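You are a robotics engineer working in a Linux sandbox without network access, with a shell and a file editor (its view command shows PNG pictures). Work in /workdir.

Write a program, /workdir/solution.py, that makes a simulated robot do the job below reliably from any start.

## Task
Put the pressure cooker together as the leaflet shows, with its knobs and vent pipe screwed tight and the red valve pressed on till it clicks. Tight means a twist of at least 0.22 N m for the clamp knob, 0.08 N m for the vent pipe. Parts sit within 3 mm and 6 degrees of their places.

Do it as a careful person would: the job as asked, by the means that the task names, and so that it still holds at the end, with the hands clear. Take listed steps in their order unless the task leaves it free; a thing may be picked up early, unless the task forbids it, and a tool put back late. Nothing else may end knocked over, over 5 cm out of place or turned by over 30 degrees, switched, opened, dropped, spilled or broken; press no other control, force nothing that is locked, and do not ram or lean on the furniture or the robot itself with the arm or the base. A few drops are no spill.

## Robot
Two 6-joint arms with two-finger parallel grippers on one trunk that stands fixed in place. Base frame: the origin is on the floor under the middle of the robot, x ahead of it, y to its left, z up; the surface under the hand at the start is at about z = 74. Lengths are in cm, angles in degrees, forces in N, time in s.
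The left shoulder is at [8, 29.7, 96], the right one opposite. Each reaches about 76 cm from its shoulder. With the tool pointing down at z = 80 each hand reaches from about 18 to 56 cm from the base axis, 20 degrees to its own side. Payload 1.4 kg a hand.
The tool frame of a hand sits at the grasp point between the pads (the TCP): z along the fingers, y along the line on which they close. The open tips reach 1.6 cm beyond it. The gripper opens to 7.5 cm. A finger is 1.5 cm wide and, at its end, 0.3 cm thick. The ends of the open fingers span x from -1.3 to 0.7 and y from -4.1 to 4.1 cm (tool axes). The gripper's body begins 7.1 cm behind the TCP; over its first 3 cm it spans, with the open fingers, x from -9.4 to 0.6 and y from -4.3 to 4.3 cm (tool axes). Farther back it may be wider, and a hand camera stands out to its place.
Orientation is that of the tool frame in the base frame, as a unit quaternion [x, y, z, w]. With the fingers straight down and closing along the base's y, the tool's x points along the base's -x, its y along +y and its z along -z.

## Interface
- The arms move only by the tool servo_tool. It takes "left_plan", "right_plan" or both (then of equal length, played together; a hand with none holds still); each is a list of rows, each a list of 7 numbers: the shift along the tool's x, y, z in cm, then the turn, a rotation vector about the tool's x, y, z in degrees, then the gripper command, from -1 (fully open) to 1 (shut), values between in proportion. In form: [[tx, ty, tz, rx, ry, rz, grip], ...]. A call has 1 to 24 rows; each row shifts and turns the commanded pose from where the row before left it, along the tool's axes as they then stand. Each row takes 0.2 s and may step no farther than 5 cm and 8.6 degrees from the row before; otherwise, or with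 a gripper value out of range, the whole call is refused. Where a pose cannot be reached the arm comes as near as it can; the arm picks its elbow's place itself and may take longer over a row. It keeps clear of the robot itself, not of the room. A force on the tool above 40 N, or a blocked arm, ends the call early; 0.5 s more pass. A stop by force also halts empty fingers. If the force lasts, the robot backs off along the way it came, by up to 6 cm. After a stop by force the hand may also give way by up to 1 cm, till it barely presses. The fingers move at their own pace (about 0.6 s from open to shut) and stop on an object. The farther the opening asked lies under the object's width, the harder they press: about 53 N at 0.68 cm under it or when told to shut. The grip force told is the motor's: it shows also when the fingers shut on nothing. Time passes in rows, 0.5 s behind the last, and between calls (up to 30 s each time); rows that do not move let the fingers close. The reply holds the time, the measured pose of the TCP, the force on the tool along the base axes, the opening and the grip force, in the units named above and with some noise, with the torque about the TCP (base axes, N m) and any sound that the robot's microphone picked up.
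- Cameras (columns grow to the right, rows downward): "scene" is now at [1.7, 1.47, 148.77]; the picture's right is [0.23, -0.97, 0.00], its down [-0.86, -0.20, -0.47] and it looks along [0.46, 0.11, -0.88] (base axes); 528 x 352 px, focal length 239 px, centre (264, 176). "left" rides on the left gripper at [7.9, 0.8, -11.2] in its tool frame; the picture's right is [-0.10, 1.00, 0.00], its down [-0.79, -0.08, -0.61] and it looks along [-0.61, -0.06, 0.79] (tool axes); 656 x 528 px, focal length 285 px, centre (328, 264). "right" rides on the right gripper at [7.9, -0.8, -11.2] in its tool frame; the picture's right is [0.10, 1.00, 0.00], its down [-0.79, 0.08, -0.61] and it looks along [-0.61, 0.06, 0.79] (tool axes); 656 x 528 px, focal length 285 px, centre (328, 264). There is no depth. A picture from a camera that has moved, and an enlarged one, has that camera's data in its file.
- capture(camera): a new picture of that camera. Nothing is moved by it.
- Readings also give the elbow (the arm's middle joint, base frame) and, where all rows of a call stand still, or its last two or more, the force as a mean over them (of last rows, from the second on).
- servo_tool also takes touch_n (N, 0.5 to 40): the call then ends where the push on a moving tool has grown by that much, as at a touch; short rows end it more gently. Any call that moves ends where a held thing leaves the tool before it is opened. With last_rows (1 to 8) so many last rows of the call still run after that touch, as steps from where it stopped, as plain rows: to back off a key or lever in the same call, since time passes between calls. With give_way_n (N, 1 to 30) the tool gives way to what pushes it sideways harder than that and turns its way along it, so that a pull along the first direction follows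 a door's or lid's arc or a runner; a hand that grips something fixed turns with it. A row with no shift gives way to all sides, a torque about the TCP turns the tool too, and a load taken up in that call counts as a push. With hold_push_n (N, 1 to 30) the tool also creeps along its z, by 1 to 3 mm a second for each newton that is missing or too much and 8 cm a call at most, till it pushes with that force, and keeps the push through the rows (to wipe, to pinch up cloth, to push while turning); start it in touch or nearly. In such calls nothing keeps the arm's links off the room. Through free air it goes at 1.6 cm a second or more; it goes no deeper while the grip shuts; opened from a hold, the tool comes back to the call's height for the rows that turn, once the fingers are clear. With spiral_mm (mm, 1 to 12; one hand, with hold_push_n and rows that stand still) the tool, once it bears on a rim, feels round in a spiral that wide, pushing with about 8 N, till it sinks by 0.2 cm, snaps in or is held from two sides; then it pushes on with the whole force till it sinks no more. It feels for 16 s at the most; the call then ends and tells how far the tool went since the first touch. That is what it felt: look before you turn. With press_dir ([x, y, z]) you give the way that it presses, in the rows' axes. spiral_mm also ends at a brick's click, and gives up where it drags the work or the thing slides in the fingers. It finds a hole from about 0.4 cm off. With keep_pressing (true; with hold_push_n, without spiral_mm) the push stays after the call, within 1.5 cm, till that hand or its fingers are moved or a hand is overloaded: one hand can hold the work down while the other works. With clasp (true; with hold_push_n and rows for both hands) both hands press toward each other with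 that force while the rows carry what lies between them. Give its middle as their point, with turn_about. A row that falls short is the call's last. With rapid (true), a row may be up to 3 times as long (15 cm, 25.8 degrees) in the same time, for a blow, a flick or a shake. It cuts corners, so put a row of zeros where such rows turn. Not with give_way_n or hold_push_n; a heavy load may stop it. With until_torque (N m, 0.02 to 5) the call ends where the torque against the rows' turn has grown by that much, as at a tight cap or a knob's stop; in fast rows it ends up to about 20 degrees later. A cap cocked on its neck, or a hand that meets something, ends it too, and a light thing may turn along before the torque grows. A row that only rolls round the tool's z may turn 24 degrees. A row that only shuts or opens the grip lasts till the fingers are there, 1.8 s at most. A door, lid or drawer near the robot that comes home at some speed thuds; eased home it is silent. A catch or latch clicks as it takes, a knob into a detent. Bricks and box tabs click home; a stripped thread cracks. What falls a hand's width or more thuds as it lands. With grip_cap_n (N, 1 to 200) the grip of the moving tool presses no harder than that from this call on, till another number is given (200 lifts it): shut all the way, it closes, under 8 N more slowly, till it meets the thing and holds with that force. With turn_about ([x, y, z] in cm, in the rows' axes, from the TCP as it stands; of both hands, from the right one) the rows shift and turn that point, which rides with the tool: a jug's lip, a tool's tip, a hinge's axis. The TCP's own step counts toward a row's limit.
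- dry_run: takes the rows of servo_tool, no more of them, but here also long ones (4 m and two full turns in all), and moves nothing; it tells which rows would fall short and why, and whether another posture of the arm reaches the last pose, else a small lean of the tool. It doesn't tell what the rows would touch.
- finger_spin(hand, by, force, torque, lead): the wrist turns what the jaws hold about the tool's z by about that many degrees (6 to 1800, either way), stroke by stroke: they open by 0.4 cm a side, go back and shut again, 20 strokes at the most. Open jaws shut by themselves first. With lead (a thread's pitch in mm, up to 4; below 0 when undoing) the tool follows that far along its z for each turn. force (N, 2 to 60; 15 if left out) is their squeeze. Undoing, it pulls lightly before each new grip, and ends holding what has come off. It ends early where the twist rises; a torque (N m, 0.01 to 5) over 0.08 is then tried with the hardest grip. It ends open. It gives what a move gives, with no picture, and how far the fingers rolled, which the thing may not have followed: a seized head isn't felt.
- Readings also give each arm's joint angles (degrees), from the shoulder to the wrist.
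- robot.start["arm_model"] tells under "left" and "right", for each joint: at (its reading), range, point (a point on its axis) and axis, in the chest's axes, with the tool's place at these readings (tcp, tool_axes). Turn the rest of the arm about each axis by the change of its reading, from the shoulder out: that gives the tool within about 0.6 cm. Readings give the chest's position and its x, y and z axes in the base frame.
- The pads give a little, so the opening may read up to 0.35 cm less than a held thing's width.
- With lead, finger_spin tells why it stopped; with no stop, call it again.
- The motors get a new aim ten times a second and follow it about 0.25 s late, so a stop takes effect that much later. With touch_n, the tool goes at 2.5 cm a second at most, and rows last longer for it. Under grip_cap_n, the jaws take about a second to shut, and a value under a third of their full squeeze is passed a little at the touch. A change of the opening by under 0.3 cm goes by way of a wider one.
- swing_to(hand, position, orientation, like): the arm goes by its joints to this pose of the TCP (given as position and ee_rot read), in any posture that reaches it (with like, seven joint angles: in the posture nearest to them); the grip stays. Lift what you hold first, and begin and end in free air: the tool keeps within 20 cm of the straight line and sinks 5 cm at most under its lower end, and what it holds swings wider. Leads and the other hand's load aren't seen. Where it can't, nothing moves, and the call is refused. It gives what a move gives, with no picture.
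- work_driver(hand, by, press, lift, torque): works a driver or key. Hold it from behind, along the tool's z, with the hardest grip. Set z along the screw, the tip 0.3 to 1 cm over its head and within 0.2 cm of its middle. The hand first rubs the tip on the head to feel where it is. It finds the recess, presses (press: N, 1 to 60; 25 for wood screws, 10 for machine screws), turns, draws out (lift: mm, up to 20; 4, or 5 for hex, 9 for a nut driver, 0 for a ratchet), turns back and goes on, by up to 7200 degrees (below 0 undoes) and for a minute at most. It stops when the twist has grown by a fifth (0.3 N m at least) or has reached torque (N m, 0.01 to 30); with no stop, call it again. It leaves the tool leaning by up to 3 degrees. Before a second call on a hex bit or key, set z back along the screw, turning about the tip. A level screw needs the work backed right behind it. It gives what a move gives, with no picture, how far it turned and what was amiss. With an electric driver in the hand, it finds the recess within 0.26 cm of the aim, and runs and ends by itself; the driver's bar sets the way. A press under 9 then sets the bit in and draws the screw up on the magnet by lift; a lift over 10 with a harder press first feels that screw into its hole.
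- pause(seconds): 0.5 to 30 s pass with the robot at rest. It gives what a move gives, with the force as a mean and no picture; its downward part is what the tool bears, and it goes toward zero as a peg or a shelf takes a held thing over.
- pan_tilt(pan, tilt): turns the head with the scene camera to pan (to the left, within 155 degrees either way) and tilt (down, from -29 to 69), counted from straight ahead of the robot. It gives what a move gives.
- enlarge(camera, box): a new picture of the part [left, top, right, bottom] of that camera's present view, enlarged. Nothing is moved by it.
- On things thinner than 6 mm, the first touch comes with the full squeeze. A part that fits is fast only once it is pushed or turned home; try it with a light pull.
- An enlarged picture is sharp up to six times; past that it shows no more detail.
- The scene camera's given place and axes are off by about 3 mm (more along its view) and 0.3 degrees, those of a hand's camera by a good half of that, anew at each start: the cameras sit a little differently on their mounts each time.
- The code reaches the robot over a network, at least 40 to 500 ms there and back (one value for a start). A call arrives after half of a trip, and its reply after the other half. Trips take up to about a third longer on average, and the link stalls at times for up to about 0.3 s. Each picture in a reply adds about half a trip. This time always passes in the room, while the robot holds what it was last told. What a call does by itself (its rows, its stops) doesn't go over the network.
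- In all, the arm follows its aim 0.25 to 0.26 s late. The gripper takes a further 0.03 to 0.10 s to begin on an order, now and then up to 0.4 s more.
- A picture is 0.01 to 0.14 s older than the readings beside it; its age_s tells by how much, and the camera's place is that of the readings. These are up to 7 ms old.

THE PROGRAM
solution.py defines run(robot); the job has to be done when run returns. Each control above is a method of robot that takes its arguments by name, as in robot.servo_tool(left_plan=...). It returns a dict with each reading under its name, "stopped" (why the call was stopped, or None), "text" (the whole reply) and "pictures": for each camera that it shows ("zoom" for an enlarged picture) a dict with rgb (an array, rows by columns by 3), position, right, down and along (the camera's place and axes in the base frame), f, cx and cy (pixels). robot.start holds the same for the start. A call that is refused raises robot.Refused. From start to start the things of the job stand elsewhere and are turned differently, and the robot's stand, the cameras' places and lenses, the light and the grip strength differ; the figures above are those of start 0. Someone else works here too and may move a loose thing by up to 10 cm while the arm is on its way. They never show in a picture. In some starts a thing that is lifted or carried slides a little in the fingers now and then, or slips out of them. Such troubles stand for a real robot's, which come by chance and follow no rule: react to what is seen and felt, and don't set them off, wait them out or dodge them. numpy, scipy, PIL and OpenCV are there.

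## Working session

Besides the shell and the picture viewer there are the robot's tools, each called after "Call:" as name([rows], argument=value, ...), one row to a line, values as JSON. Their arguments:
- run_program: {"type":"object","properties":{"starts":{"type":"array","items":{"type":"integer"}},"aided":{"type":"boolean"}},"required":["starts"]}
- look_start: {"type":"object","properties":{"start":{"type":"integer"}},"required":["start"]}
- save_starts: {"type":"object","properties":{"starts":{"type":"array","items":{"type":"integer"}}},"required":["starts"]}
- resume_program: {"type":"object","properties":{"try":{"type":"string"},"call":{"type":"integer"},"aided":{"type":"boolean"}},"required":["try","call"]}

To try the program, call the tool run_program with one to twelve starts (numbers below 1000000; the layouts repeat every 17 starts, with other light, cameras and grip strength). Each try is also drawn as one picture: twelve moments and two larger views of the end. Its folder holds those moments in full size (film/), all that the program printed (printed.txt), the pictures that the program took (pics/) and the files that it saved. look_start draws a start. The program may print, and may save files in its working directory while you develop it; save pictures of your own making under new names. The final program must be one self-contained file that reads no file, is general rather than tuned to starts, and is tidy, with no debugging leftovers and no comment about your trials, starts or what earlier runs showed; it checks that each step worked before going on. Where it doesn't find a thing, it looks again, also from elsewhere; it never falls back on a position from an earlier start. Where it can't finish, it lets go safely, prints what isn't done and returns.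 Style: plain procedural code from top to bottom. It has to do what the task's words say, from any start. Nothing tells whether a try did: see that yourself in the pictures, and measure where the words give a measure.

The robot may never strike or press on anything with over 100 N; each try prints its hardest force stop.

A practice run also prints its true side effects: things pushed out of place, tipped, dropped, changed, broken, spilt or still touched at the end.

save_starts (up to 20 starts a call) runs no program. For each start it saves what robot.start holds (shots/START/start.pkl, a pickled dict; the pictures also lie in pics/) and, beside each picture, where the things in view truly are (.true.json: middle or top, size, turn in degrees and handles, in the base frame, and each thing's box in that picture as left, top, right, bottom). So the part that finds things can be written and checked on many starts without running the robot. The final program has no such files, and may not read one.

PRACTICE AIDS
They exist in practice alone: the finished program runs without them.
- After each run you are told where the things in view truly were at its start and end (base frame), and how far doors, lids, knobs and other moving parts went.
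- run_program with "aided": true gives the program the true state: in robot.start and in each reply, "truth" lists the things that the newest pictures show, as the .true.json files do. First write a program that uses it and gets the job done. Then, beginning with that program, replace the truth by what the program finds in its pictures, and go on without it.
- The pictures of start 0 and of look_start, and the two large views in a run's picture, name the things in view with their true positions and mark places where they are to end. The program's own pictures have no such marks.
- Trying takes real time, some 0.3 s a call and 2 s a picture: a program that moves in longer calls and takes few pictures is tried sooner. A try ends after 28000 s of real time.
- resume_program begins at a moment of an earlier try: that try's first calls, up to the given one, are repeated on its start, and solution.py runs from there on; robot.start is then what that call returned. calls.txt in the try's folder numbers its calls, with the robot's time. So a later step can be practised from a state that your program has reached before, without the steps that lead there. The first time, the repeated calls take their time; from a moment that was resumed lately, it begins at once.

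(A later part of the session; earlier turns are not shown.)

```bash
cd /workdir; cat src/c_vision.py src/d_arm.py
```

```text
# ---------------------------------------------------------------- pictures and edge fitting

def make_view(picture):
    """A picture with its camera's pose (x right, y down, z along the view)."""
    axes = np.array([picture["right"], picture["down"], picture["along"]], float).T
    rgb = np.ascontiguousarray(picture["rgb"])
    return SimpleNamespace(
        rgb=rgb, pose=pose(picture["position"], Rotation.from_matrix(axes).as_matrix()),
        f=float(picture["f"]), centre=np.array([picture["cx"], picture["cy"]], float),
        size=np.array(rgb.shape[1::-1]), hidden=np.zeros(rgb.shape[:2], np.uint8), fine=False,
        smooth=cv2.GaussianBlur(rgb.astype(np.float32) + 12, (0, 0), 0.8))


def project(view, points):
    local = apply(inv(view.pose), points)
    return view.centre + view.f * local[..., :2] / np.maximum(local[..., 2:], 0.05)


def rays(view, pixels):
    flat = (np.asarray(pixels, float) - view.centre) / view.f
    return np.concatenate([flat, np.ones(flat.shape[:-1] + (1,))], -1) @ view.pose[:3, :3].T


def on_level(view, pixels, z):
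    eye, way = view.pose[:3, 3], rays(view, pixels)
    return eye + way * (z - eye[2]) / np.minimum(way[..., 2:], -1e-3)


def sample(image, pixels):
    """Interpolated values at an array (rows, columns, 2) of picture points."""
    at = (pixels - 0.5).astype(np.float32)
    return cv2.remap(image, at[..., 0], at[..., 1], cv2.INTER_LINEAR,
                     borderMode=cv2.BORDER_REPLICATE)


def in_sight(view, points):
    pixels = project(view, points)
    inside = np.all((pixels > 3) & (pixels < view.size - 3), axis=-1)
    column, row = np.moveaxis(np.clip(pixels, 0, view.size - 1).astype(int), -1, 0)
    return inside & (view.hidden[row, column] == 0)


def line_points(a, b, spacing):
    count = int(np.clip(norm(b - a) / spacing, 2, 200))
    return a + (np.arange(count)[:, None] + 0.5) / count * (b - a), np.tile((b - a) / count, (count, 1))


def outline(shape, eye, spacing):
    """A shape's edges and contours as seen from `eye`, in its frame: points, and steps between."""
    pieces = []
    for x, y, radius, z in shape.circles:
        count = int(np.clip(6.3 * radius / spacing, 16, 200))
        a = np.arange(count) * 2 * np.pi / count
        pieces.append((np.c_[x + radius * np.cos(a), y + radius * np.sin(a), 0 * a + z],
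                       np.c_[-np.sin(a), np.cos(a), 0 * a] * 2 * np.pi * radius / count))
    for x, y, radius, low, high in shape.walls:
        away = np.hypot(eye[0] - x, eye[1] - y)
        if away > radius * 1.05:
            for side in SIDES:
                angle = heading(eye - [x, y, 0]) + side * np.degrees(np.arccos(radius / away))
                foot = np.array([x, y, 0]) + radius * toward(angle)
                pieces.append(line_points(foot + low * UP, foot + high * UP, spacing))
    for a, b in shape.lines:
        pieces.append(line_points(np.array(a, float), np.array(b, float), spacing))
    for middle, half, rounding in shape.blocks:
        for k, first, second in np.ndindex(3, 2, 2):
            signs = np.roll([0, 2 * first - 1, 2 * second - 1], k)
            centre, way = middle + signs * (half - rounding), np.eye(3)[k]
            if np.prod((signs * (eye - centre))[signs != 0]) < 0:
                out = unit(np.cross(way, eye - centre))
                centre = centre + rounding * out * np.sign(out @ signs)
                reach = way * (half[k] - rounding)
                pieces.append(line_points(centre - reach, centre + reach, spacing))
    return np.vstack([p[0] for p in pieces]), np.vstack([p[1] for p in pieces])


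def covered(shape, points, eye):
    """Which points (in the shape's frame) the shape hides from `eye`."""
    way = eye - points
    start = 0.12 / np.linalg.norm(way, axis=1)[:, None]
    x, y, r0, z0, r1, z1 = shape.cones.T
    px, py, pz = points[:, :1] - x, points[:, 1:2] - y, points[:, 2:]
    dx, dy, dz = way[:, :1], way[:, 1:2], way[:, 2:]
    slope = (r1 - r0) / (z1 - z0)
    radius, growth = r0 + slope * (pz - z0) - 0.015, slope * dz
    a = dx * dx + dy * dy - growth * growth + 1e-12
    b = px * dx + py * dy - radius * growth
    root = b * b - a * (px * px + py * py - radius * radius)
    hit = np.zeros(len(points), bool)
    for sign in (-1, 1):
        t = (-b + sign * np.sqrt(np.maximum(root, 0))) / a
        part = (pz + t * dz - z0) / (z1 - z0)
        hit |= ((root > 0) & (t > start) & (t < 1) & (part >= 0) & (part <= 1)).any(1)
    for middle, half, rounding in shape.blocks + shape.plates:
        ends = [(middle + s * (half - 0.02 - 0.4 * rounding) - points) / (way + 1e-12) for s in (-1, 1)]
        enter, leave = np.minimum(*ends).max(1), np.maximum(*ends).min(1)
        hit |= (enter < leave) & (leave > start[:, 0]) & (enter < 1)
    return hit


def visible_edges(view, thing, things, pixels_apart=5.0):
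    """The points and directions, in the room, of the thing's edges that the view shows."""
    eye = view.pose[:3, 3]
    spacing = 0.6 * pixels_apart * max(norm(thing.pose[:3, 3] - eye), 10) / view.f
    points, steps = outline(thing.shape, apply(inv(thing.pose), eye), spacing)
    points, steps = apply(thing.pose, points), steps @ thing.pose[:3, :3].T
    lengths = np.linalg.norm(project(view, points + steps) - project(view, points), axis=1)
    marks = np.floor(np.cumsum(np.minimum(lengths / pixels_apart, 1)))
    keep = (np.diff(marks, prepend=0) > 0) & in_sight(view, points)
    points, ways, keep = points[keep], unit(steps[keep]), keep[keep]
    sight = unit(points - eye)
    for other in things:
        offset = other.pose[:3, 3] - eye
        near = keep & (offset @ offset - (sight @ offset) ** 2 < other.shape.size ** 2)
        if near.any() and other.kind != "board":
            back = inv(other.pose)
            keep[near] = ~covered(other.shape, apply(back, points[near]), apply(back, eye))
    return points[keep], ways[keep]


def tinted(kind, colours):
    """From 0 to 1: how far these colours may be those of a thing of that kind."""
    weights, least = TINTS[kind]
    return np.clip((np.log(colours) @ np.float32(weights) - least) / 0.12 + 0.5, 0, 1)


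def edge_candidates(view, thing, points, ways, reach):
    """Looks across each model edge; gives its normal, and the offsets and strengths of edges.

    For a coloured thing, only edges with its colour on its own side count.
    """
    pixels = project(view, points)
    along = unit(project(view, points + 0.01 * ways) - pixels)
    normal = np.c_[-along[:, 1], along[:, 0]]
    core = apply(inv(thing.pose), points) * [1, 1, 0]
    core = apply(thing.pose, unit(core) * RING_RADIUS * (thing.kind == "ring") + thing.shape.middle)
    inward = project(view, points + 0.01 * (core - points)) - pixels
    normal *= np.where((normal * inward).sum(1) < 0, -1, 1)[:, None]
    step = 0.5 if reach < 8 else 1.0
    offsets = np.arange(-int(reach / step) - 2, int(reach / step) + 5) * step
    line = pixels[:, None] + offsets[None, :, None] * normal[:, None]
    profile = sum(sample(view.smooth, line + k * along[:, None]) for k in (-1.5, 0, 1.5)) / 3
    slope = np.linalg.norm(profile[:, 2:-2] - profile[:, :-4], axis=2) / (2 * step)
    before, here, after = slope[:, :-2], slope[:, 1:-1], slope[:, 2:]
    peak = (here >= before) & (here > after)
    bend = np.where(peak, before - 2 * here + after, -1e9)
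    strength = peak * np.clip((here / profile[:, 2:-4].mean(2) - 0.03) / 0.12, 0, 1)
    if thing.kind in TINTS:
        strength = strength * tinted(thing.kind, profile[:, 6:] if step < 1 else profile[:, 4:-2])
    return normal, offsets[2:-4] + 0.5 * step * (before - after) / bend, strength


def freedom(members, shift, turn, axes=None, about=None):
    """Lets views and things move together, with these spreads along and about the axes."""
    axes = np.eye(3) if axes is None else axes[:3, :3]
    basis = np.zeros((6, 6))
    basis[:3, :3], basis[3:, 3:] = axes * np.asarray(shift), axes * np.radians(turn)
    about = members[0].pose[:3, 3] if about is None else about
    return SimpleNamespace(members=members, basis=basis, about=np.array(about, float))


def edge_term(view, thing, things, freedoms, spread):
    """The edge candidates of a thing in a view, and how the freedoms move its edges there."""
    points, ways = visible_edges(view, thing, things, max(5.0, spread))
    if len(points) == 0:
        return thing, np.zeros((0, 6 * len(freedoms))), np.zeros((0, 1)), np.zeros((0, 1))
    normal, offset, strength = edge_candidates(view, thing, points, ways, max(3, 2.3 * spread))
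    local = apply(inv(view.pose), points)
    pull = np.c_[normal, -(normal * local[:, :2]).sum(1) / local[:, 2]]
    pull = (pull * view.f / local[:, 2:]) @ view.pose[:3, :3].T
    jacobian = np.zeros((len(points), 6 * len(freedoms)))
    for k, f in enumerate(freedoms):
        sign = any(m is thing for m in f.members) - any(m is view for m in f.members)
        if sign:
            jacobian[:, 6 * k:6 * k + 6] = sign * np.c_[pull, np.cross(points - f.about, pull)] @ f.basis
    return thing, jacobian, offset, strength


def displace(freedoms, amounts):
    for f, amount in zip(freedoms, amounts.reshape(-1, 6)):
        twist = f.basis @ amount
        for member in f.members:
            member.pose = shifted(turned(member.pose, np.degrees(twist[3:]), f.about), twist[:3])
        f.about = f.about + twist[:3]


def fit_edges(views, things, freedoms, blur, others=(), start=None):
    """Moves things and views within their freedoms till the models' edges meet the pictures'.

    `blur` lists how far (pixels) each round looks.  Each thing gets `score`, the share of its
    visible edges that the pictures bear out, and `seen`, their number.  Gives the fit's merit
    and the covariance left in the freedoms.
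    """
    size = 6 * len(freedoms)
    total = np.zeros(size) if start is None else start.copy()
    displace(freedoms, total)
    for spread in blur:
        terms = []
        for view in views:
            if spread < 4 or not view.fine:
                terms += [edge_term(view, thing, [*things, *others], freedoms, spread) for thing in things]
        step = np.zeros(size)
        for _ in range(6):
            stiffness, force = np.eye(size), -(total + step)
            for thing in things:
                thing.score, thing.seen = 0.0, 0
            for thing, jacobian, offset, strength in terms:
                miss = offset - (jacobian @ step)[:, None]
                weight = strength * np.exp(-0.5 * (miss / spread) ** 2)
                support = weight.sum(1)
                trust = support / (support + 0.15)
                gain = trust * 0.4 / spread ** 2
                stiffness += jacobian.T @ (jacobian * gain[:, None])
                force += jacobian.T @ (gain * (weight * miss).sum(1) / (support + 1e-9))
                thing.score += trust.sum()
                thing.seen += len(trust)
            step += np.linalg.solve(stiffness, force)
        total += step
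        displace(freedoms, step)
    for thing in things:
        thing.score /= max(thing.seen, 1)
    return sum(t.score * t.seen for t in things) - 0.5 * total @ total, np.linalg.inv(stiffness)


# ---------------------------------------------------------------- the arms

UPPER_ARM, FOREARM, FOREARM_BEND, WRIST_LINK = 26.4, 25.23, 13.75, 7.38
WRIST_TO_TCP = np.array([4.38, 0.0, 16.65])
# Spread of the unknown differences between where a hand is read and where it is: joint offsets,
# sag, tilt and shift of the arm's foot, shift of the tool, and a part that each move renews.
ERROR_SPREAD = np.array([1, 1.5, 2, 1.5, 1.5, 3.5] + [0.8] * 3 + [0.5] * 2 + [0.55] * 3
                        + [0.15] * 3 + [0.1] * 3 + [0.35] * 3)


class Unfinished(Exception):
    """The job cannot go on."""


class Upset(Exception):
    """Something is not as it was thought to be; it is worth another look and another try."""


def camera_mount(picture, tool):
    """Where a hand's camera sits in the tool frame, made out from how it sees the open fingers."""
    view, fingers = make_view(picture), Thing("fingers", tool)
    given = view.pose
    fit_edges([view], [fingers], [freedom([view], [0.2] * 3, [0.2] * 3)], (7, 5, 3.5, 2.5, 1.8, 1.3))
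    return inv(tool) @ (view.pose if fingers.score > 0.7 else given)


def make_arm(start, side):
    model = start["arm_model"][side]
    chest = np.array(start["chest position"])
    foot = chest + [*model["point"][0][:2], model["point"][1][2]]
    tool = pose(start[f"{side}_position"], Rotation.from_quat(start[f"{side}_ee_rot"]).as_matrix())
    return SimpleNamespace(side=side, sign=1 if side == "left" else -1, foot=foot,
                           camera=camera_mount(start["pictures"][side], tool),
                           error=np.zeros(len(ERROR_SPREAD)), spread=np.diag(ERROR_SPREAD ** 2),
                           aim=tool, droop=np.zeros(6), grip=-1.0, held=None, hold=None, taken_at=None)


def joints_for(arm, T):
    """Joint angles for a tool pose, and the slack (about cm) to the nearest limit of reach."""
    wrist = T[:3, 3] - T[:3, :3] @ WRIST_TO_TCP - arm.foot
    swing = heading(wrist)
    M = rot([0, 0, -swing]) @ T[:3, :3]
    pitch = np.arctan2(M[0, 2], M[2, 2]) % (2 * np.pi)
    out = np.hypot(wrist[0], wrist[1]) - 2 - WRIST_LINK * np.sin(pitch)
    up = wrist[2] - WRIST_LINK * np.cos(pitch)
    span = np.hypot(out, up)
    bend = np.arccos(np.clip((span ** 2 - UPPER_ARM ** 2 - FOREARM ** 2)
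                             / (2 * UPPER_ARM * FOREARM), -1, 1))
    shoulder = np.arctan2(out, up) - np.arctan2(FOREARM * np.sin(bend),
                                                UPPER_ARM + FOREARM * np.cos(bend))
    shoulder, elbow = np.degrees(shoulder), np.degrees(bend) + FOREARM_BEND
    q = np.array([swing, shoulder, elbow, np.degrees(pitch) - shoulder - elbow,
                  -np.degrees(np.arcsin(np.clip(M[1, 2], -1, 1))),
                  np.degrees(np.arctan2(M[1, 0], M[1, 1]))])
    free = min(110 - abs(q[0]), 88 + q[1], 170 - q[2], 88 - abs(q[3]), 88 - abs(q[4]), 118 - abs(q[5]))
    return q, min(UPPER_ARM + FOREARM - span, free / 4)


def chain(arm, q):
    """The tool pose at these joint angles, with a point and the axis of each joint."""
    base = rot([0, 0, q[0]])
    points = [arm.foot, arm.foot + 2 * base[:, 0]]
    for length, angle in ((UPPER_ARM, q[1]), (FOREARM, q[1] + q[2] - FOREARM_BEND),
                          (WRIST_LINK, sum(q[1:4]))):
        points.append(points[-1] + length * (base @ rot([0, angle, 0]))[:, 2])
    wrist = base @ rot([0, sum(q[1:4]), 0]) @ rot([q[4], 0, 0])
    R = wrist @ rot([0, 0, q[5]])
    axes = np.array([UP, base[:, 1], base[:, 1], base[:, 1], wrist[:, 0], R[:, 2]])
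    return pose(points[-1] + R @ WRIST_TO_TCP, R), np.array(points + points[-1:]), axes


def error_terms(arm, T):
    """How each unknown of the arm's error shifts (cm) and turns (radians) the tool at T."""
    _, points, axes = chain(arm, joints_for(arm, T)[0])
    points, axes = np.vstack([points, arm.foot, arm.foot]), np.vstack([axes, np.eye(3)[:2]])
    turns = np.radians(np.c_[np.cross(axes, T[:3, 3] - points), axes].T)
    levers = (np.cross(T[:3, 3] - 12 * T[:3, 2] - points, -UP) * axes).sum(1) / 40
    shifts = np.eye(6)[:, :3]
    return np.hstack([turns[:, :6], (turns * levers)[:, 1:4], turns[:, 6:], shifts,
                      shifts @ T[:3, :3], shifts, np.radians(np.eye(6)[:, 3:])])


def corrected(arm, T, sign=1):
    """The true pose for a read one; with sign -1, the reading for a true pose."""
    return twisted(T, sign * error_terms(arm, T) @ arm.error)


def reading(job, arm, name):
    return np.array(job.now[f"{arm.side}_{name}"], float)


def read_pose(job, arm):
    return pose(reading(job, arm, "position"), Rotation.from_quat(reading(job, arm, "ee_rot")).as_matrix())


def hand_pose(job, arm):
    return corrected(arm, read_pose(job, arm))


def gap_of(job, arm):
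    return float(reading(job, arm, "finger_gap"))


def rows_through(poses, grip, step):
    """Rows that lead through the poses in steps of at most `step` cm and 8.2 degrees."""
    rows = []
    for A, B in zip(poses, poses[1:]):
        count = max(1, int(np.ceil(max(norm(B[:3, 3] - A[:3, 3]) / step,
                                       norm(rotvec(B @ inv(A))) / min(8.2, 4 * step)))))
        for k in range(count):
            change = inv(blend(A, B, k / count)) @ blend(A, B, (k + 1) / count)
            rows.append([*map(float, change[:3, 3]), *map(float, rotvec(change)), float(grip)])
    return rows


def play(job, arm, rows, **options):
    """Runs rows and keeps track of the commanded pose; gives the reason of an early stop, or None."""
    before = read_pose(job, arm)
    for first in range(0, len(rows), 24):
        job.now = job.robot.servo_tool(**{f"{arm.side}_plan": rows[first:first + 24]}, **options)
        job.heard += [line for line in job.now["text"].splitlines() if line.startswith("heard")]
        dev_call(job, arm, rows[first:first + 24])  # DEV
        for row in rows[first:first + 24]:
            arm.aim = arm.aim @ pose(row[:3], rot(row[3:6]))
        if job.now["stopped"] or "out of reach" in job.now["text"] or "hold_push_n" in options:
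            arm.aim = twisted(read_pose(job, arm), arm.droop)
        if job.now["stopped"]:
            break
    change = twist_between(before, read_pose(job, arm))
    kept = np.exp(-norm(change[:3]) / 15 - 1.5 * norm(change[3:]) - 0.1)
    fade = np.r_[np.ones(len(ERROR_SPREAD) - 6), np.full(6, kept)]
    arm.error = arm.error * fade
    arm.spread = arm.spread * np.outer(fade, fade) + np.diag((1 - fade ** 2) * ERROR_SPREAD ** 2)
    if arm.held:
        arm.held.pose = hand_pose(job, arm) @ arm.hold
    return job.now["stopped"]


def move(job, arm, targets, step=3.0, **options):
    """Commands the hand through true poses, in straight lines."""
    poses = [arm.aim] + [twisted(corrected(arm, T, -1), arm.droop) for T in targets]
    return play(job, arm, rows_through(poses, arm.grip, step), **options)


def learn_droop(job, arm):
    """In free air: takes up by how much the soft joints leave the hand off its command."""
    miss = twist_between(read_pose(job, arm), arm.aim) - arm.droop
    arm.droop = arm.droop + miss * np.interp(norm(miss[:3]), (0.2, 0.6), (0.6, 0.9))


def settle(job, arm, target, within=0.12, tries=4, **options):
    """Moves through free air to a true pose and works off what the joints' friction leaves."""
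    for _ in range(tries):
        stop = move(job, arm, [target], 1.5, **options)
        miss = twist_between(hand_pose(job, arm), target)
        if stop or (norm(miss[:2]) < within and abs(miss[2]) < 1.5 * within and norm(miss[3:]) < 0.02):
            return stop
        learn_droop(job, arm)
    return None


def set_gap(job, arm, gap, **options):
    arm.grip = float(np.clip(1 - 2 * gap / FULL_GAP, -1, 1))
    play(job, arm, [[0, 0, 0, 0, 0, 0, arm.grip]], **options)


def room_for(job, balls, ignore=(), table=True):
    """The least distance from balls (x, y, z, radius) to the things, the table and the robot."""
    points, radii = balls[:, :3], balls[:, 3]
    beam = np.maximum(points[:, 0] - 15, points[:, 2] - 87)
    feet = np.hypot(points[:, 0] - 6, np.abs(points[:, 1]) - 30) - 6
    least = (np.min([beam, feet] + [points[:, 2] - TABLE_Z] * table, axis=0) - radii).min()
    for thing in job.things.values():
        near = np.linalg.norm(points - thing.pose[:3, 3], axis=1) - radii < thing.shape.size + 4
        if near.any() and thing not in ignore:
            least = min(least, (distance_to(thing, points[near]) - radii[near]).min())
    return float(least)


def hand_room(job, T, gap, ignore=()):
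    balls = hand_balls(gap)
    return room_for(job, np.c_[apply(T, balls[:, :3]), balls[:, 3]], ignore)


def thing_room(job, thing, T, ignore=()):
    skin = apply(T, thing.shape.skin)
    return room_for(job, np.c_[skin, np.zeros(len(skin))], [thing, *ignore])


def by_joints(arm, A, B):
    """Poses after A up to B along which the joints turn evenly, each one row apart or less."""
    qa, qb = joints_for(arm, A)[0], joints_for(arm, B)[0]
    coarse = [chain(arm, qa + t * (qb - qa))[0] for t in np.linspace(0, 1, 9)]
    rows = max(max(norm(Q[:3, 3] - P[:3, 3]) / 3.9, norm(rotvec(Q @ inv(P))) / 8)
               for P, Q in zip(coarse, coarse[1:]))
    count = int(8 * rows) + 1
    return [chain(arm, qa + (k + 1) / count * (qb - qa))[0] for k in range(count)]


def raised(arm, T, z):
    """A pose at height z or more over T, drawn in and leaning as far as the reach asks."""
    T = shifted(T, max(0, z - T[2, 3]) * UP)
    outward = toward(heading(T[:3, 3] - arm.foot))
    for _ in range(12):
        if joints_for(arm, T)[1] > 0.5:
            break
        T = shifted(turned(T, 2 * np.cross(outward, UP)), -0.4 * outward)
    return T


def travel(job, arm, target):
    """Takes the hand through free air to a true pose, no higher than the things in the way ask."""
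    start, gap = hand_pose(job, arm), gap_of(job, arm)
    load = [arm.held] if arm.held else []

    def room(T):
        return min([hand_room(job, T, gap, load)] + [thing_room(job, t, T @ arm.hold) for t in load])

    at_start, at_end = room(start), room(target)
    best = None
    for z in (0, 82, 85, 88, 91, 94, 97, 100, 104):
        stations = [start] + [raised(arm, T, z) for T in (start, target) if T[2, 3] < z] + [target]
        path = [T for A, B in zip(stations, stations[1:]) for T in by_joints(arm, A, B)]
        lack = 0.0
        for A, B in zip([start] + path, path):
            for T in (blend(A, B, 0.5), B):
                wanted = min(1.8, at_start + 0.25 * norm(T[:3, 3] - start[:3, 3]) - 0.2,
                             at_end + 0.25 * norm(T[:3, 3] - target[:3, 3]) - 0.2)
                lack = max(lack, wanted - room(T))
        if best is None or lack < best[0]:
            best = (lack, path)
        if lack <= 0:
            break
    dev_note(job, "travel", target[:3, 3], "via", z, "lack", round(best[0], 2))  # DEV
    if move(job, arm, best[1], 4.2):
        raise Upset(f"the {arm.side} arm was stopped on its way: {job.now['stopped']}")
    learn_droop(job, arm)


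def park(job, arm):
    """Takes an empty hand to its own side, out of the scene camera's way."""
    aside = tool_pose(arm.foot + [6, 25 * arm.sign, 5], 76 * arm.sign, 0)
    if norm(hand_pose(job, arm)[:3, 3] - aside[:3, 3]) > 4:
        travel(job, arm, aside)
```

```bash
cd /workdir; cat src/e_look.py src/e_search.py
```

```text
# ---------------------------------------------------------------- looking

LEAST_SCORE = 0.58
FULL_BLUR = (10, 7, 5, 3.5, 2.5, 1.8, 1.3)


def enlarged(job, camera, view, points, margin=1.15):
    """An enlarged picture of the camera's present view that holds the points."""
    pixels = project(view, points)
    middle = (pixels.min(0) + pixels.max(0)) / 2
    half = view.size * np.clip(margin * (np.ptp(pixels, axis=0) / view.size).max(), 1 / 6, 1) / 2
    middle = np.clip(middle, half, view.size - half)
    box = [int(round(v)) for v in (*(middle - half), *(middle + half))]
    zoom = make_view(job.robot.enlarge(camera=camera, box=box)["pictures"]["zoom"])
    dev_count(job)  # DEV
    zoom.pose = view.pose.copy()
    return zoom


def hide(view, points, grow=0.0):
    hull = cv2.convexHull(np.clip(project(view, points), -1e4, 1e4).astype(np.int32))
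    cv2.fillConvexPoly(view.hidden, hull, 1)
    cv2.polylines(view.hidden, [hull], True, 1, max(1, int(2 * grow)))


def hide_hand(view, tool, gap, grow):
    body = [(x, y, z) for x in (-9.4, 0.7) for y in (-6.5, 6.5) for z in (-5.7, -11)]
    for corners in [body] + [finger_points(gap, side) for side in SIDES]:
        hide(view, apply(tool, corners), grow)


def hide_arms(job, view):
    """Masks both arms in a view of the scene camera."""
    ball = unit(np.array(list(np.ndindex(3, 3, 3))) - 1.0)
    for arm in job.arms.values():
        tool = hand_pose(job, arm)
        joints = chain(arm, joints_for(arm, tool)[0])[1]
        links = [(joints[1], joints[2], 7), (joints[2], joints[3], 5.5), (joints[3], joints[4], 4.5),
                 (joints[4], apply(tool, (-4.4, 0, -9)), 4),
                 (apply(tool, (0, 0, -13)), apply(tool, (8.6, 0, -12.2)), 3)]
        for a, b, radius in links:
            hide(view, np.vstack([a + radius * ball, b + radius * ball]))
        hide_hand(view, tool, gap_of(job, arm), 0.003 * view.f)


def scene_view(job, points):
    view = enlarged(job, "scene", job.scene, points)
    hide_arms(job, view)
    return view


def hand_views(job, arm, close_up=None):
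    """The hand camera's picture, and an enlarged one of some points, with the hand masked."""
    job.now = {**job.now, **job.robot.capture(camera=arm.side)}
    dev_count(job)  # DEV
    views = [make_view(job.now["pictures"][arm.side])]
    tool = hand_pose(job, arm)
    views[0].pose = tool @ arm.camera
    if close_up is not None:
        views.append(enlarged(job, arm.side, views[0], close_up))
        views[1].fine = True
    for view in views:
        hide_hand(view, tool, gap_of(job, arm), 0.006 * view.f)
    return views


def around(thing, extra=1.0):
    """The corners of a box round a thing, for an enlarged picture."""
    skin = apply(thing.pose, thing.shape.skin)
    return np.array([np.where(corner, skin.max(0) + extra, skin.min(0) - extra)
                     for corner in np.ndindex(2, 2, 2)])


def riders(job, thing):
    """A thing and all that is mounted on it."""
    return [thing] + [t for other in job.things.values() if other.on is thing for t in riders(job, other)]


def middle_of(thing):
    return apply(thing.pose, thing.shape.middle)


def own_freedom(job, arm, thing):
    """The ways in which a thing may lie otherwise than it is thought to."""
    if thing is arm.held:
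        tool = thing.pose @ inv(arm.hold)
        swivel = np.array([10, 15, 10] if thing.kind == "ring" else [4, 15, 4])
        return freedom([thing], np.array([1, 0.3, 1]) * thing.doubt + 0.02, swivel * thing.doubt + 0.2,
                       tool, apply(tool, PAD))
    if thing.kind in SMALL_KINDS:
        rise, turns = 0.6, (12, 12, 12)
    else:
        rise, turns = (0.05, (0, 0, 5)) if thing.kind == "pot" else (0.6, (4, 4, 5))
    return freedom(riders(job, thing), np.array([1, 1, rise]) * thing.doubt, np.array(turns) * thing.doubt,
                   about=middle_of(thing))


def borne_out(group):
    seen = sum(t.seen for t in group)
    return seen > 15 and sum(t.score * t.seen for t in group) > LEAST_SCORE * seen


def look(job, arm, wanted, close_up=None, overhead=None, also=()):
    """Looks from the hand and refines the arm's error and the poses of the wanted things.

    `close_up` and `overhead` are points to take in with an enlarged picture of the hand's camera
    and of the scene camera; `also` are further things to refine.  Nothing is changed unless the
    pictures bear out all the wanted things; tells whether they do.
    """
    own = hand_views(job, arm, close_up)
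    views = own + ([] if overhead is None else [scene_view(job, overhead)])
    tool = own[0].pose @ inv(arm.camera)
    if arm.held:
        arm.held.pose = tool @ arm.hold
    everything = [t for t in job.things.values() if t.found]
    free = [*wanted, *also] + [arm.held] * (arm.held is not None and arm.held not in wanted)
    things = [t for t in everything if t.kind == "board" or any(t in riders(job, f) for f in free)
              or (t.doubt < 0.3 and in_sight(own[0], apply(t.pose, t.shape.skin)).mean() > 0.2)]
    others = [t for t in everything if t not in things]
    terms = error_terms(arm, tool)
    basis = np.linalg.cholesky(terms @ arm.spread @ terms.T + np.diag([1e-4] * 3 + [1e-7] * 3))
    carried = own + [t for t in things if t is arm.held]

    def freedoms():
        return ([SimpleNamespace(members=carried, basis=basis, about=tool[:3, 3])]
                + [own_freedom(job, arm, t) for t in free])

    before = [m.pose for m in views + everything]  # DEV
    found, posterior = best_fit(views, things, others, freedoms, [riders(job, t) for t in wanted] or [things])
    dev_look(job, arm, views, things, before, everything, found)  # DEV
    if not found:
        return False
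    true_tool = own[0].pose @ inv(arm.camera)
    gain = arm.spread @ terms.T @ np.linalg.inv(basis @ basis.T)
    arm.error = arm.error + gain @ twist_between(tool, true_tool)
    arm.spread = arm.spread - gain @ basis @ (np.eye(6) - posterior[:6, :6]) @ basis.T @ gain.T
    for thing in wanted:
        thing.doubt = min(thing.doubt, 0.08)
    if arm.held:
        arm.hold = inv(true_tool) @ arm.held.pose
    return True


def best_fit(views, things, others, freedoms, groups, most=12):
    """Fits from several starting points till two agree; keeps the best if it bears out the groups."""
    members = views + things
    before = [m.pose for m in members]
    random = np.random.RandomState(0)
    fits = []
    while len(fits) < most:
        for member, was in zip(members, before):
            member.pose = was
        ways = freedoms()
        start = random.randn(6 * len(ways)) * (len(fits) > 1) * 0.8
        blur = FULL_BLUR[3:] if len(fits) == 1 else (14,) * (len(fits) > 5) + FULL_BLUR
        merit, posterior = fit_edges(views, things, ways, blur, others, start)
        fits.append(SimpleNamespace(
            merit=merit, posterior=posterior, found=all(map(borne_out, groups)),
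            poses=[m.pose for m in members], scores=[(t.score, t.seen) for t in things]))
        fits.sort(key=lambda fit: -fit.merit)
        if len(fits) > 1 and fits[0].found and fits[1].merit > 0.985 * fits[0].merit:
            break
    DEV.fit = (len(fits), fits[0].poses)  # DEV
    for member, where in zip(members, fits[0].poses if fits[0].found else before):
        member.pose = where
    for thing, (score, seen) in zip(things, fits[0].scores):
        thing.score, thing.seen = score, seen
    return fits[0].found, fits[0].posterior


# ---------------------------------------------------------------- finding the things

PARTS = {"pot": "pot", "basket": "basket", "ring": "ring", "lid": "lid", "left knob": "knob",
         "right knob": "knob", "vent pipe": "vent", "valve": "valve", "weight": "weight"}
NOWHERE = pose()
# The circle that gives a large thing away (radius, height over its foot).
CIRCLES = dict(pot=(9.07, 9.84), basket=(7.1, 4.8), ring=(8.6, 0.8), lid=(8.84, 1.1))
# The tilts at which a small thing can come to rest, and the height of its colour's middle.
RESTING_TILTS = dict(knob=(0, 180, 50, 90), vent=(0, 90), valve=(0, 180, 90), weight=(0, 180, 90))
COLOUR_HEIGHTS = dict(knob=1.6, vent=1.1, valve=0.9, weight=2.1)
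# Handles (x, y, z, radius) that are not to be taken for small parts.
BLACK_PARTS = dict(pot=[(0, s * 10.6, 6.2, 3.3) for s in SIDES], lid=[(0, 0, 4.3, 2.3)], basket=[(0, 0, 6.8, 1.8)])
SURE_SCORE = 0.72
MAP_SCALE = 5


def level_grid(low, high, z):
    x, y = np.meshgrid(*(np.arange(a, b, 1 / MAP_SCALE) for a, b in zip(low, high)), indexing="ij")
    return np.dstack([x, y, 0 * x + z])


def table_grid(job, z):
    """Points at height z over the board and the table round it."""
    middle = job.things["board"].pose[:2, 3]
    return level_grid(middle - BOARD_HALF - [TABLE_MARGIN + 1, 4], middle + BOARD_HALF + [2, 24], z)


def from_above(views, grid):
    """The colours in which the views show the grid's points, and which of them they show."""
    colours, shown = np.ones(grid.shape, np.float32), np.zeros(grid.shape[:2], bool)
    for view in views:
        seen = in_sight(view, grid)
        colours[seen] = sample(view.smooth, project(view, grid))[seen]
        shown |= seen
    return colours, shown


def peaks(response, grid, count, apart):
    """The highest points of a map, some way apart, as (height, place)."""
    response, found = response.copy(), []
    for _ in range(count):
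        at = np.unravel_index(response.argmax(), response.shape)
        found.append((response[at], grid[at]))
        response[np.linalg.norm(grid - grid[at], axis=2) < apart] = -1
    return found


def find_board(view):
    grid = level_grid((15, -80), (105, 80), BOARD_Z)
    colours, shown = from_above([view], grid)
    teal = cv2.morphologyEx(np.uint8(shown & (tinted("board", colours) > 0.5)), cv2.MORPH_OPEN, np.ones((7, 7)))
    count, labels, stats, _ = cv2.connectedComponentsWithStats(teal)
    if count < 2:
        return None
    largest = 1 + stats[1:, cv2.CC_STAT_AREA].argmax()
    middle, size, angle = cv2.minAreaRect(np.float32(grid[labels == largest][:, :2]))
    if np.abs(np.sort(size) - 2 * BOARD_HALF).max() > 4:
        return None
    return Thing("board", level_pose([*middle, BOARD_Z], wrap(angle, 90)))


def true_up(views, things):
    """Corrects the scene camera's place by the known sizes and heights of the things."""
    ways = [freedom([thing], [0.7, 0.7, 0.01], [0.01, 0.01, 1]) for thing in things]
    fit_edges(views, things, [freedom(views, [0.3, 0.3, 0.5], [0.3] * 3, views[0].pose), *ways], FULL_BLUR[2:])


def edge_field(colours):
    """For each pixel a complex number: an edge's strength (under 1) at twice its normal's angle."""
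    slope = cv2.Sobel(np.log(colours), -1, 0, 1) + 1j * cv2.Sobel(np.log(colours), -1, 1, 0)
    field = (slope ** 2).sum(2)
    return field / (np.abs(field) + 0.5)


def circle_places(job, views, radius, z, count=3):
    """Where level circles of that radius at height z show best."""
    grid = table_grid(job, z)
    colours, shown = from_above(views, grid)
    field = edge_field(colours) * cv2.erode(np.uint8(shown), np.ones((3, 3)))
    offsets = level_grid((-radius - 1,) * 2, (radius + 1,) * 2, 0) @ [1, 1j, 0]
    ring = np.exp(-((np.abs(offsets) - radius) / 0.25) ** 2) * (offsets / (np.abs(offsets) + 1e-9)) ** 2
    response = sum(cv2.filter2D(np.float32(part(field)), -1, np.float32(part(ring)), borderType=cv2.BORDER_CONSTANT)
                   for part in (np.real, np.imag))
    return [place for _, place in peaks(response, grid, count, 2)]


def put(job, thing, where):
    """Takes note of a thing's new pose, and of those of the things mounted on it."""
    change = where @ inv(thing.pose)
    for rider in riders(job, thing):
        rider.pose = change @ rider.pose


def evidence(group):
    return sum((t.score - 0.45) * t.seen for t in group)


def best_of(job, views, thing, guesses, spreads, blur=FULL_BLUR):
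    """Fits a thing from each guess and leaves it at the best; gives the evidence for that."""
    group = riders(job, thing)
    others = [t for t in job.things.values() if t not in group]
    fits = []
    for guess in guesses:
        put(job, thing, guess)
        fit_edges(views, group, [freedom(group, *spreads, about=middle_of(thing))], blur, others)
        fits.append((evidence(group), thing.pose, [(t.score, t.seen) for t in group]))
    merit, where, scores = max(fits, key=lambda fit: fit[0])
    if len(guesses) > 9: DEV.rival = merit - max([f[0] for f in fits if angle_between(f[1][:3, 2], where[:3, 2]) > 30] + [0])  # DEV
    put(job, thing, where)
    for member, (score, seen) in zip(group, scores):
        member.score, member.seen = score, seen
    return merit


def brassiness(view, lid, side):
    stud = apply(lid.pose, [[(side * PIN_X, 0, z) for z in (2.7, 2.9, 3.1, 3.3)]])
    return np.log(sample(view.smooth, project(view, stud))).mean((0, 1)) @ TINTS["vent"][0]


def find_large(job, views, closer, thing):
    """Seeks a large thing by its rim, then its turn by its lugs; tells whether it was found."""
    radius, height = CIRCLES[thing.kind]
    was, pot = thing.pose, job.things["pot"]
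    guesses = [level_pose([*place[:2], level], heading(was[:3, 0]))
               for level in (BOARD_Z, SLAT_Z)[:1 + (thing.kind == "ring")]
               for place in circle_places(job, views, radius, level + height)]
    loose = thing is not pot
    if loose and pot.found:
        guesses.append(pot.pose @ SEATS[thing.kind][1])
    spreads = ([0.4, 0.4, 0.01 + 0.2 * loose], [0.01 + 2 * loose] * 2 + [3])
    best_of(job, views, thing, guesses, spreads, FULL_BLUR[2:])
    lugged = thing.kind in ("pot", "lid")
    close = [closer(around(thing, 1 + 2 * lugged))]
    if lugged:
        best_of(job, close, thing, [turned(thing.pose, a * UP) for a in range(-90, 90, 6)], spreads, (7, 4, 2.5))
    best_of(job, close, thing, [thing.pose], spreads, FULL_BLUR[3:])
    if thing.kind == "lid" and brassiness(close[0], thing, -1) > brassiness(close[0], thing, 1):
        put(job, thing, thing.pose @ level_pose((0, 0, 0), 180))
    found = borne_out(riders(job, thing))
    if not found:
        put(job, thing, was)
    return found


def over_board(job, point, inset=0.0):
    return np.all(np.abs(apply(inv(job.things["board"].pose), point)[..., :2]) < BOARD_HALF - inset, axis=-1)


def come_to_rest(job, thing, way):
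    """Slides a thing along a line of sight, from above, till it lies on what is under it."""
    thing.pose = shifted(thing.pose, way * (95 - thing.pose[2, 3]) / way[2])
    beside = [t for t in job.things.values() if t.kind in SMALL_KINDS]
    for _ in range(40):
        below = [] if over_board(job, middle_of(thing)) else [job.things["board"]]
        thing.pose = shifted(thing.pose, way * min(thing_room(job, thing, thing.pose, beside + below), 3))


def slid_onto_edges(view, field, thing, reach):
    """The thing's pose, shifted across the view by up to `reach` cm to where its edges show best."""
    points, ways = visible_edges(view, thing, [thing])
    pixels = project(view, points)
    along = unit(project(view, points + 0.01 * ways) - pixels) @ [1j, 1]
    scale = view.f / apply(inv(view.pose), middle_of(thing))[2]
    steps = np.linspace(-reach, reach, 41) * scale
    shifts = np.dstack(np.meshgrid(steps, steps)).reshape(-1, 1, 2)
    column, row = np.moveaxis(np.clip(pixels + shifts, 0, view.size - 1).astype(int), -1, 0)
    best = shifts[np.argmin((field[row, column] @ np.conj(along ** 2)).real), 0]
    return shifted(thing.pose, view.pose[:3, :2] @ best / scale)


def make_out(job, view, thing, place):
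    """Finds the resting pose that best suits a small thing which the view shows at a place."""
    coloured, field = COLOUR_HEIGHTS[thing.kind] * UP, edge_field(view.smooth)
    thing.pose = pose(place - coloured)
    come_to_rest(job, thing, unit(place - view.pose[:3, 3]))
    upright, guesses = thing.pose, []
    for tilt in RESTING_TILTS[thing.kind]:
        for angle in range(0, 360, 20 if tilt % 180 else 360):
            thing.pose = turned(upright, tilt * toward(angle), apply(upright, coloured))
            guesses.append(slid_onto_edges(view, field, thing, 1.3))
    best_of(job, [view], thing, guesses, ([0.3, 0.3, 0.05], [10] * 3), FULL_BLUR[3:])
    thing.rival = DEV.rival  # DEV
    come_to_rest(job, thing, unit(middle_of(thing) - view.pose[:3, 3]))
    return best_of(job, [view], thing, [thing.pose], ([0.3, 0.3, 0.05], [5] * 3), FULL_BLUR[4:])


def off_sight(eye, places, point):
    """How far the lines of sight to the places pass from a point."""
    return np.linalg.norm(np.cross(unit(places - eye), point - eye), axis=-1)


def small_places(job, views):
    """Places that have the size and colour of a small part, likeliest first, with those kinds."""
    grid = table_grid(job, BOARD_Z + 0.8)
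    colours, shown = from_above(views, grid)
    eye, plain = views[0].pose[:3, 3], np.ones(grid.shape[:2])
    for thing in job.things.values():
        if thing.kind != "board":
            back = inv(thing.pose)
            near = np.linalg.norm(grid - thing.pose[:3, 3], axis=2) < 2.5 * thing.shape.size
            hides = covered(thing.shape, apply(back, grid[near]), apply(back, eye))
            plain[near] *= np.where(hides, 0.4 * (thing.kind in BLACK_PARTS), 1)
        for *point, radius in BLACK_PARTS.get(thing.kind, ()):
            plain *= off_sight(eye, grid, apply(thing.pose, point)) > radius
    plain = cv2.erode(plain * shown, np.ones((3, 3)))
    teal, red = tinted("board", colours), tinted("valve", colours)
    brass = tinted("vent", colours) * (1 - red)
    shade = colours[..., 1] / np.median(colours[..., 1][shown & (teal > 0.5)])
    black = np.clip((0.95 - shade) / 0.5, 0, 1) * (1 - teal * (shade > 0.4)) * (1 - red) * (1 - brass)
    places = []
    for kinds, mask, radius in ((["valve"], red, 0.6), (["vent"], brass, 0.8), (["knob", "weight"], black, 1.1)):
        spot, field = (cv2.GaussianBlur(mask * plain, (0, 0), r * MAP_SCALE) for r in (radius, 2 * radius))
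        places += [(height, place, kinds) for height, place in peaks(spot - field, grid, 6, 2.5) if height > 0.08]
    return [place[1:] for place in sorted(places, key=lambda place: -place[0])]


def find_small(job, views, closer):
    """Seeks the small parts that are missing."""
    parts = [t for t in job.things.values() if t.kind in SMALL_KINDS]
    for place, kinds in small_places(job, views):
        missing = {t.kind: t for t in parts if not t.found and t.kind in kinds}
        if not missing or any(off_sight(views[0].pose[:3, 3], place, middle_of(t)) < 1.5 for t in parts):
            continue
        view = closer(np.array([place - 4, place + 4]))
        trials = [Thing(kind, pose()) for kind in kinds]
        merits = [make_out(job, view, trial, place) for trial in trials]
        best = trials[np.argmax(merits)]
        dev_found(job, view, place, trials, merits)  # DEV
        if best.kind in missing and best.score > SURE_SCORE and max(merits) > 10:
            missing[best.kind].pose, missing[best.kind].found = best.pose, True


def seek(job, views, closer):
    """Seeks all that is missing in the views; `closer` gives an enlarged view of some points."""
    for thing in job.things.values():
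        if not thing.found and thing.kind in CIRCLES:
            thing.found = find_large(job, views, closer, thing)
    if not all(t.found for t in job.things.values() if t.kind in SMALL_KINDS):
        find_small(job, views, closer)


def still_there(job, views, thing):
    """Whether the views show a thing about where it is thought to be."""
    was, small = thing.pose, thing.kind in SMALL_KINDS
    best_of(job, views, thing, [was], ([0.3, 0.3, 0.03], [1 + 4 * small] * 2 + [3]), FULL_BLUR[2:])
    there = borne_out(riders(job, thing)) and (thing.score > SURE_SCORE or not small)
    change = twist_between(was, thing.pose)
    if not there or (norm(change[:3]) < 0.5 and (small or abs(change[5]) < 0.03)):
        put(job, thing, was)
    return there


def viewpoints(arm):
    """Poses from which a hand's camera overlooks the table."""
    return [tool_pose([x, y * arm.sign, 102], yaw * arm.sign, lean)
            for x, y, yaw, lean in ((42, 22, -30, 25), (40, 42, 15, 15), (50, 14, -50, 25), (34, 8, -30, 5))]


def survey(job, needed):
    """Checks all loose things from above, and seeks the needed ones from the hands if that fails."""
    for arm in job.arms.values():
        park(job, arm)
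    middle = job.things["board"].pose[:3, 3]
    views = [scene_view(job, middle + np.array([(x, centre + y, z) for x, z in ((-22, 0), (17, 4)) for y in (-20, 20)]))
             for centre in (-29, 10, 49)]
    for thing in job.things.values():
        if thing.on is None and thing.kind != "board":
            thing.found = thing.found and still_there(job, views, thing)
            if not thing.found and thing.kind in SMALL_KINDS:
                thing.pose = NOWHERE
    seek(job, views, lambda points: scene_view(job, points))
    for arm in job.arms.values():
        for viewpoint in viewpoints(arm):
            if not all(thing.found for thing in needed):
                travel(job, arm, viewpoint)
                look(job, arm, [])
                own = hand_views(job, arm)
                seek(job, own, lambda points: enlarged(job, arm.side, own[0], points))
        park(job, arm)
    dev_survey(job, views)  # DEV
    return views


def get_bearings(job):
    """Finds the board and the parts, and sets the cameras and the arms right by them."""
    for arm in job.arms.values():
        park(job, arm)
    for pan, tilt in ((0, 56), (20, 50), (-20, 50), (0, 42)):
        job.now = job.robot.pan_tilt(pan=pan, tilt=tilt)
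        job.scene = make_view(job.robot.capture(camera="scene")["pictures"]["scene"])
        dev_count(job); dev_count(job)  # DEV
        hide_arms(job, job.scene)
        board = find_board(job.scene)
        if board:
            break
    else:
        raise Unfinished("the board is not to be seen")
    board.found = True
    job.things = {"board": board, **{name: Thing(kind, NOWHERE) for name, kind in PARTS.items()}}
    views = survey(job, [])
    true_up([job.scene, *views], [t for t in job.things.values() if t.found])
    for arm in job.arms.values():
        for viewpoint in viewpoints(arm):
            travel(job, arm, viewpoint)
            if look(job, arm, []):
                break
        park(job, arm)
```

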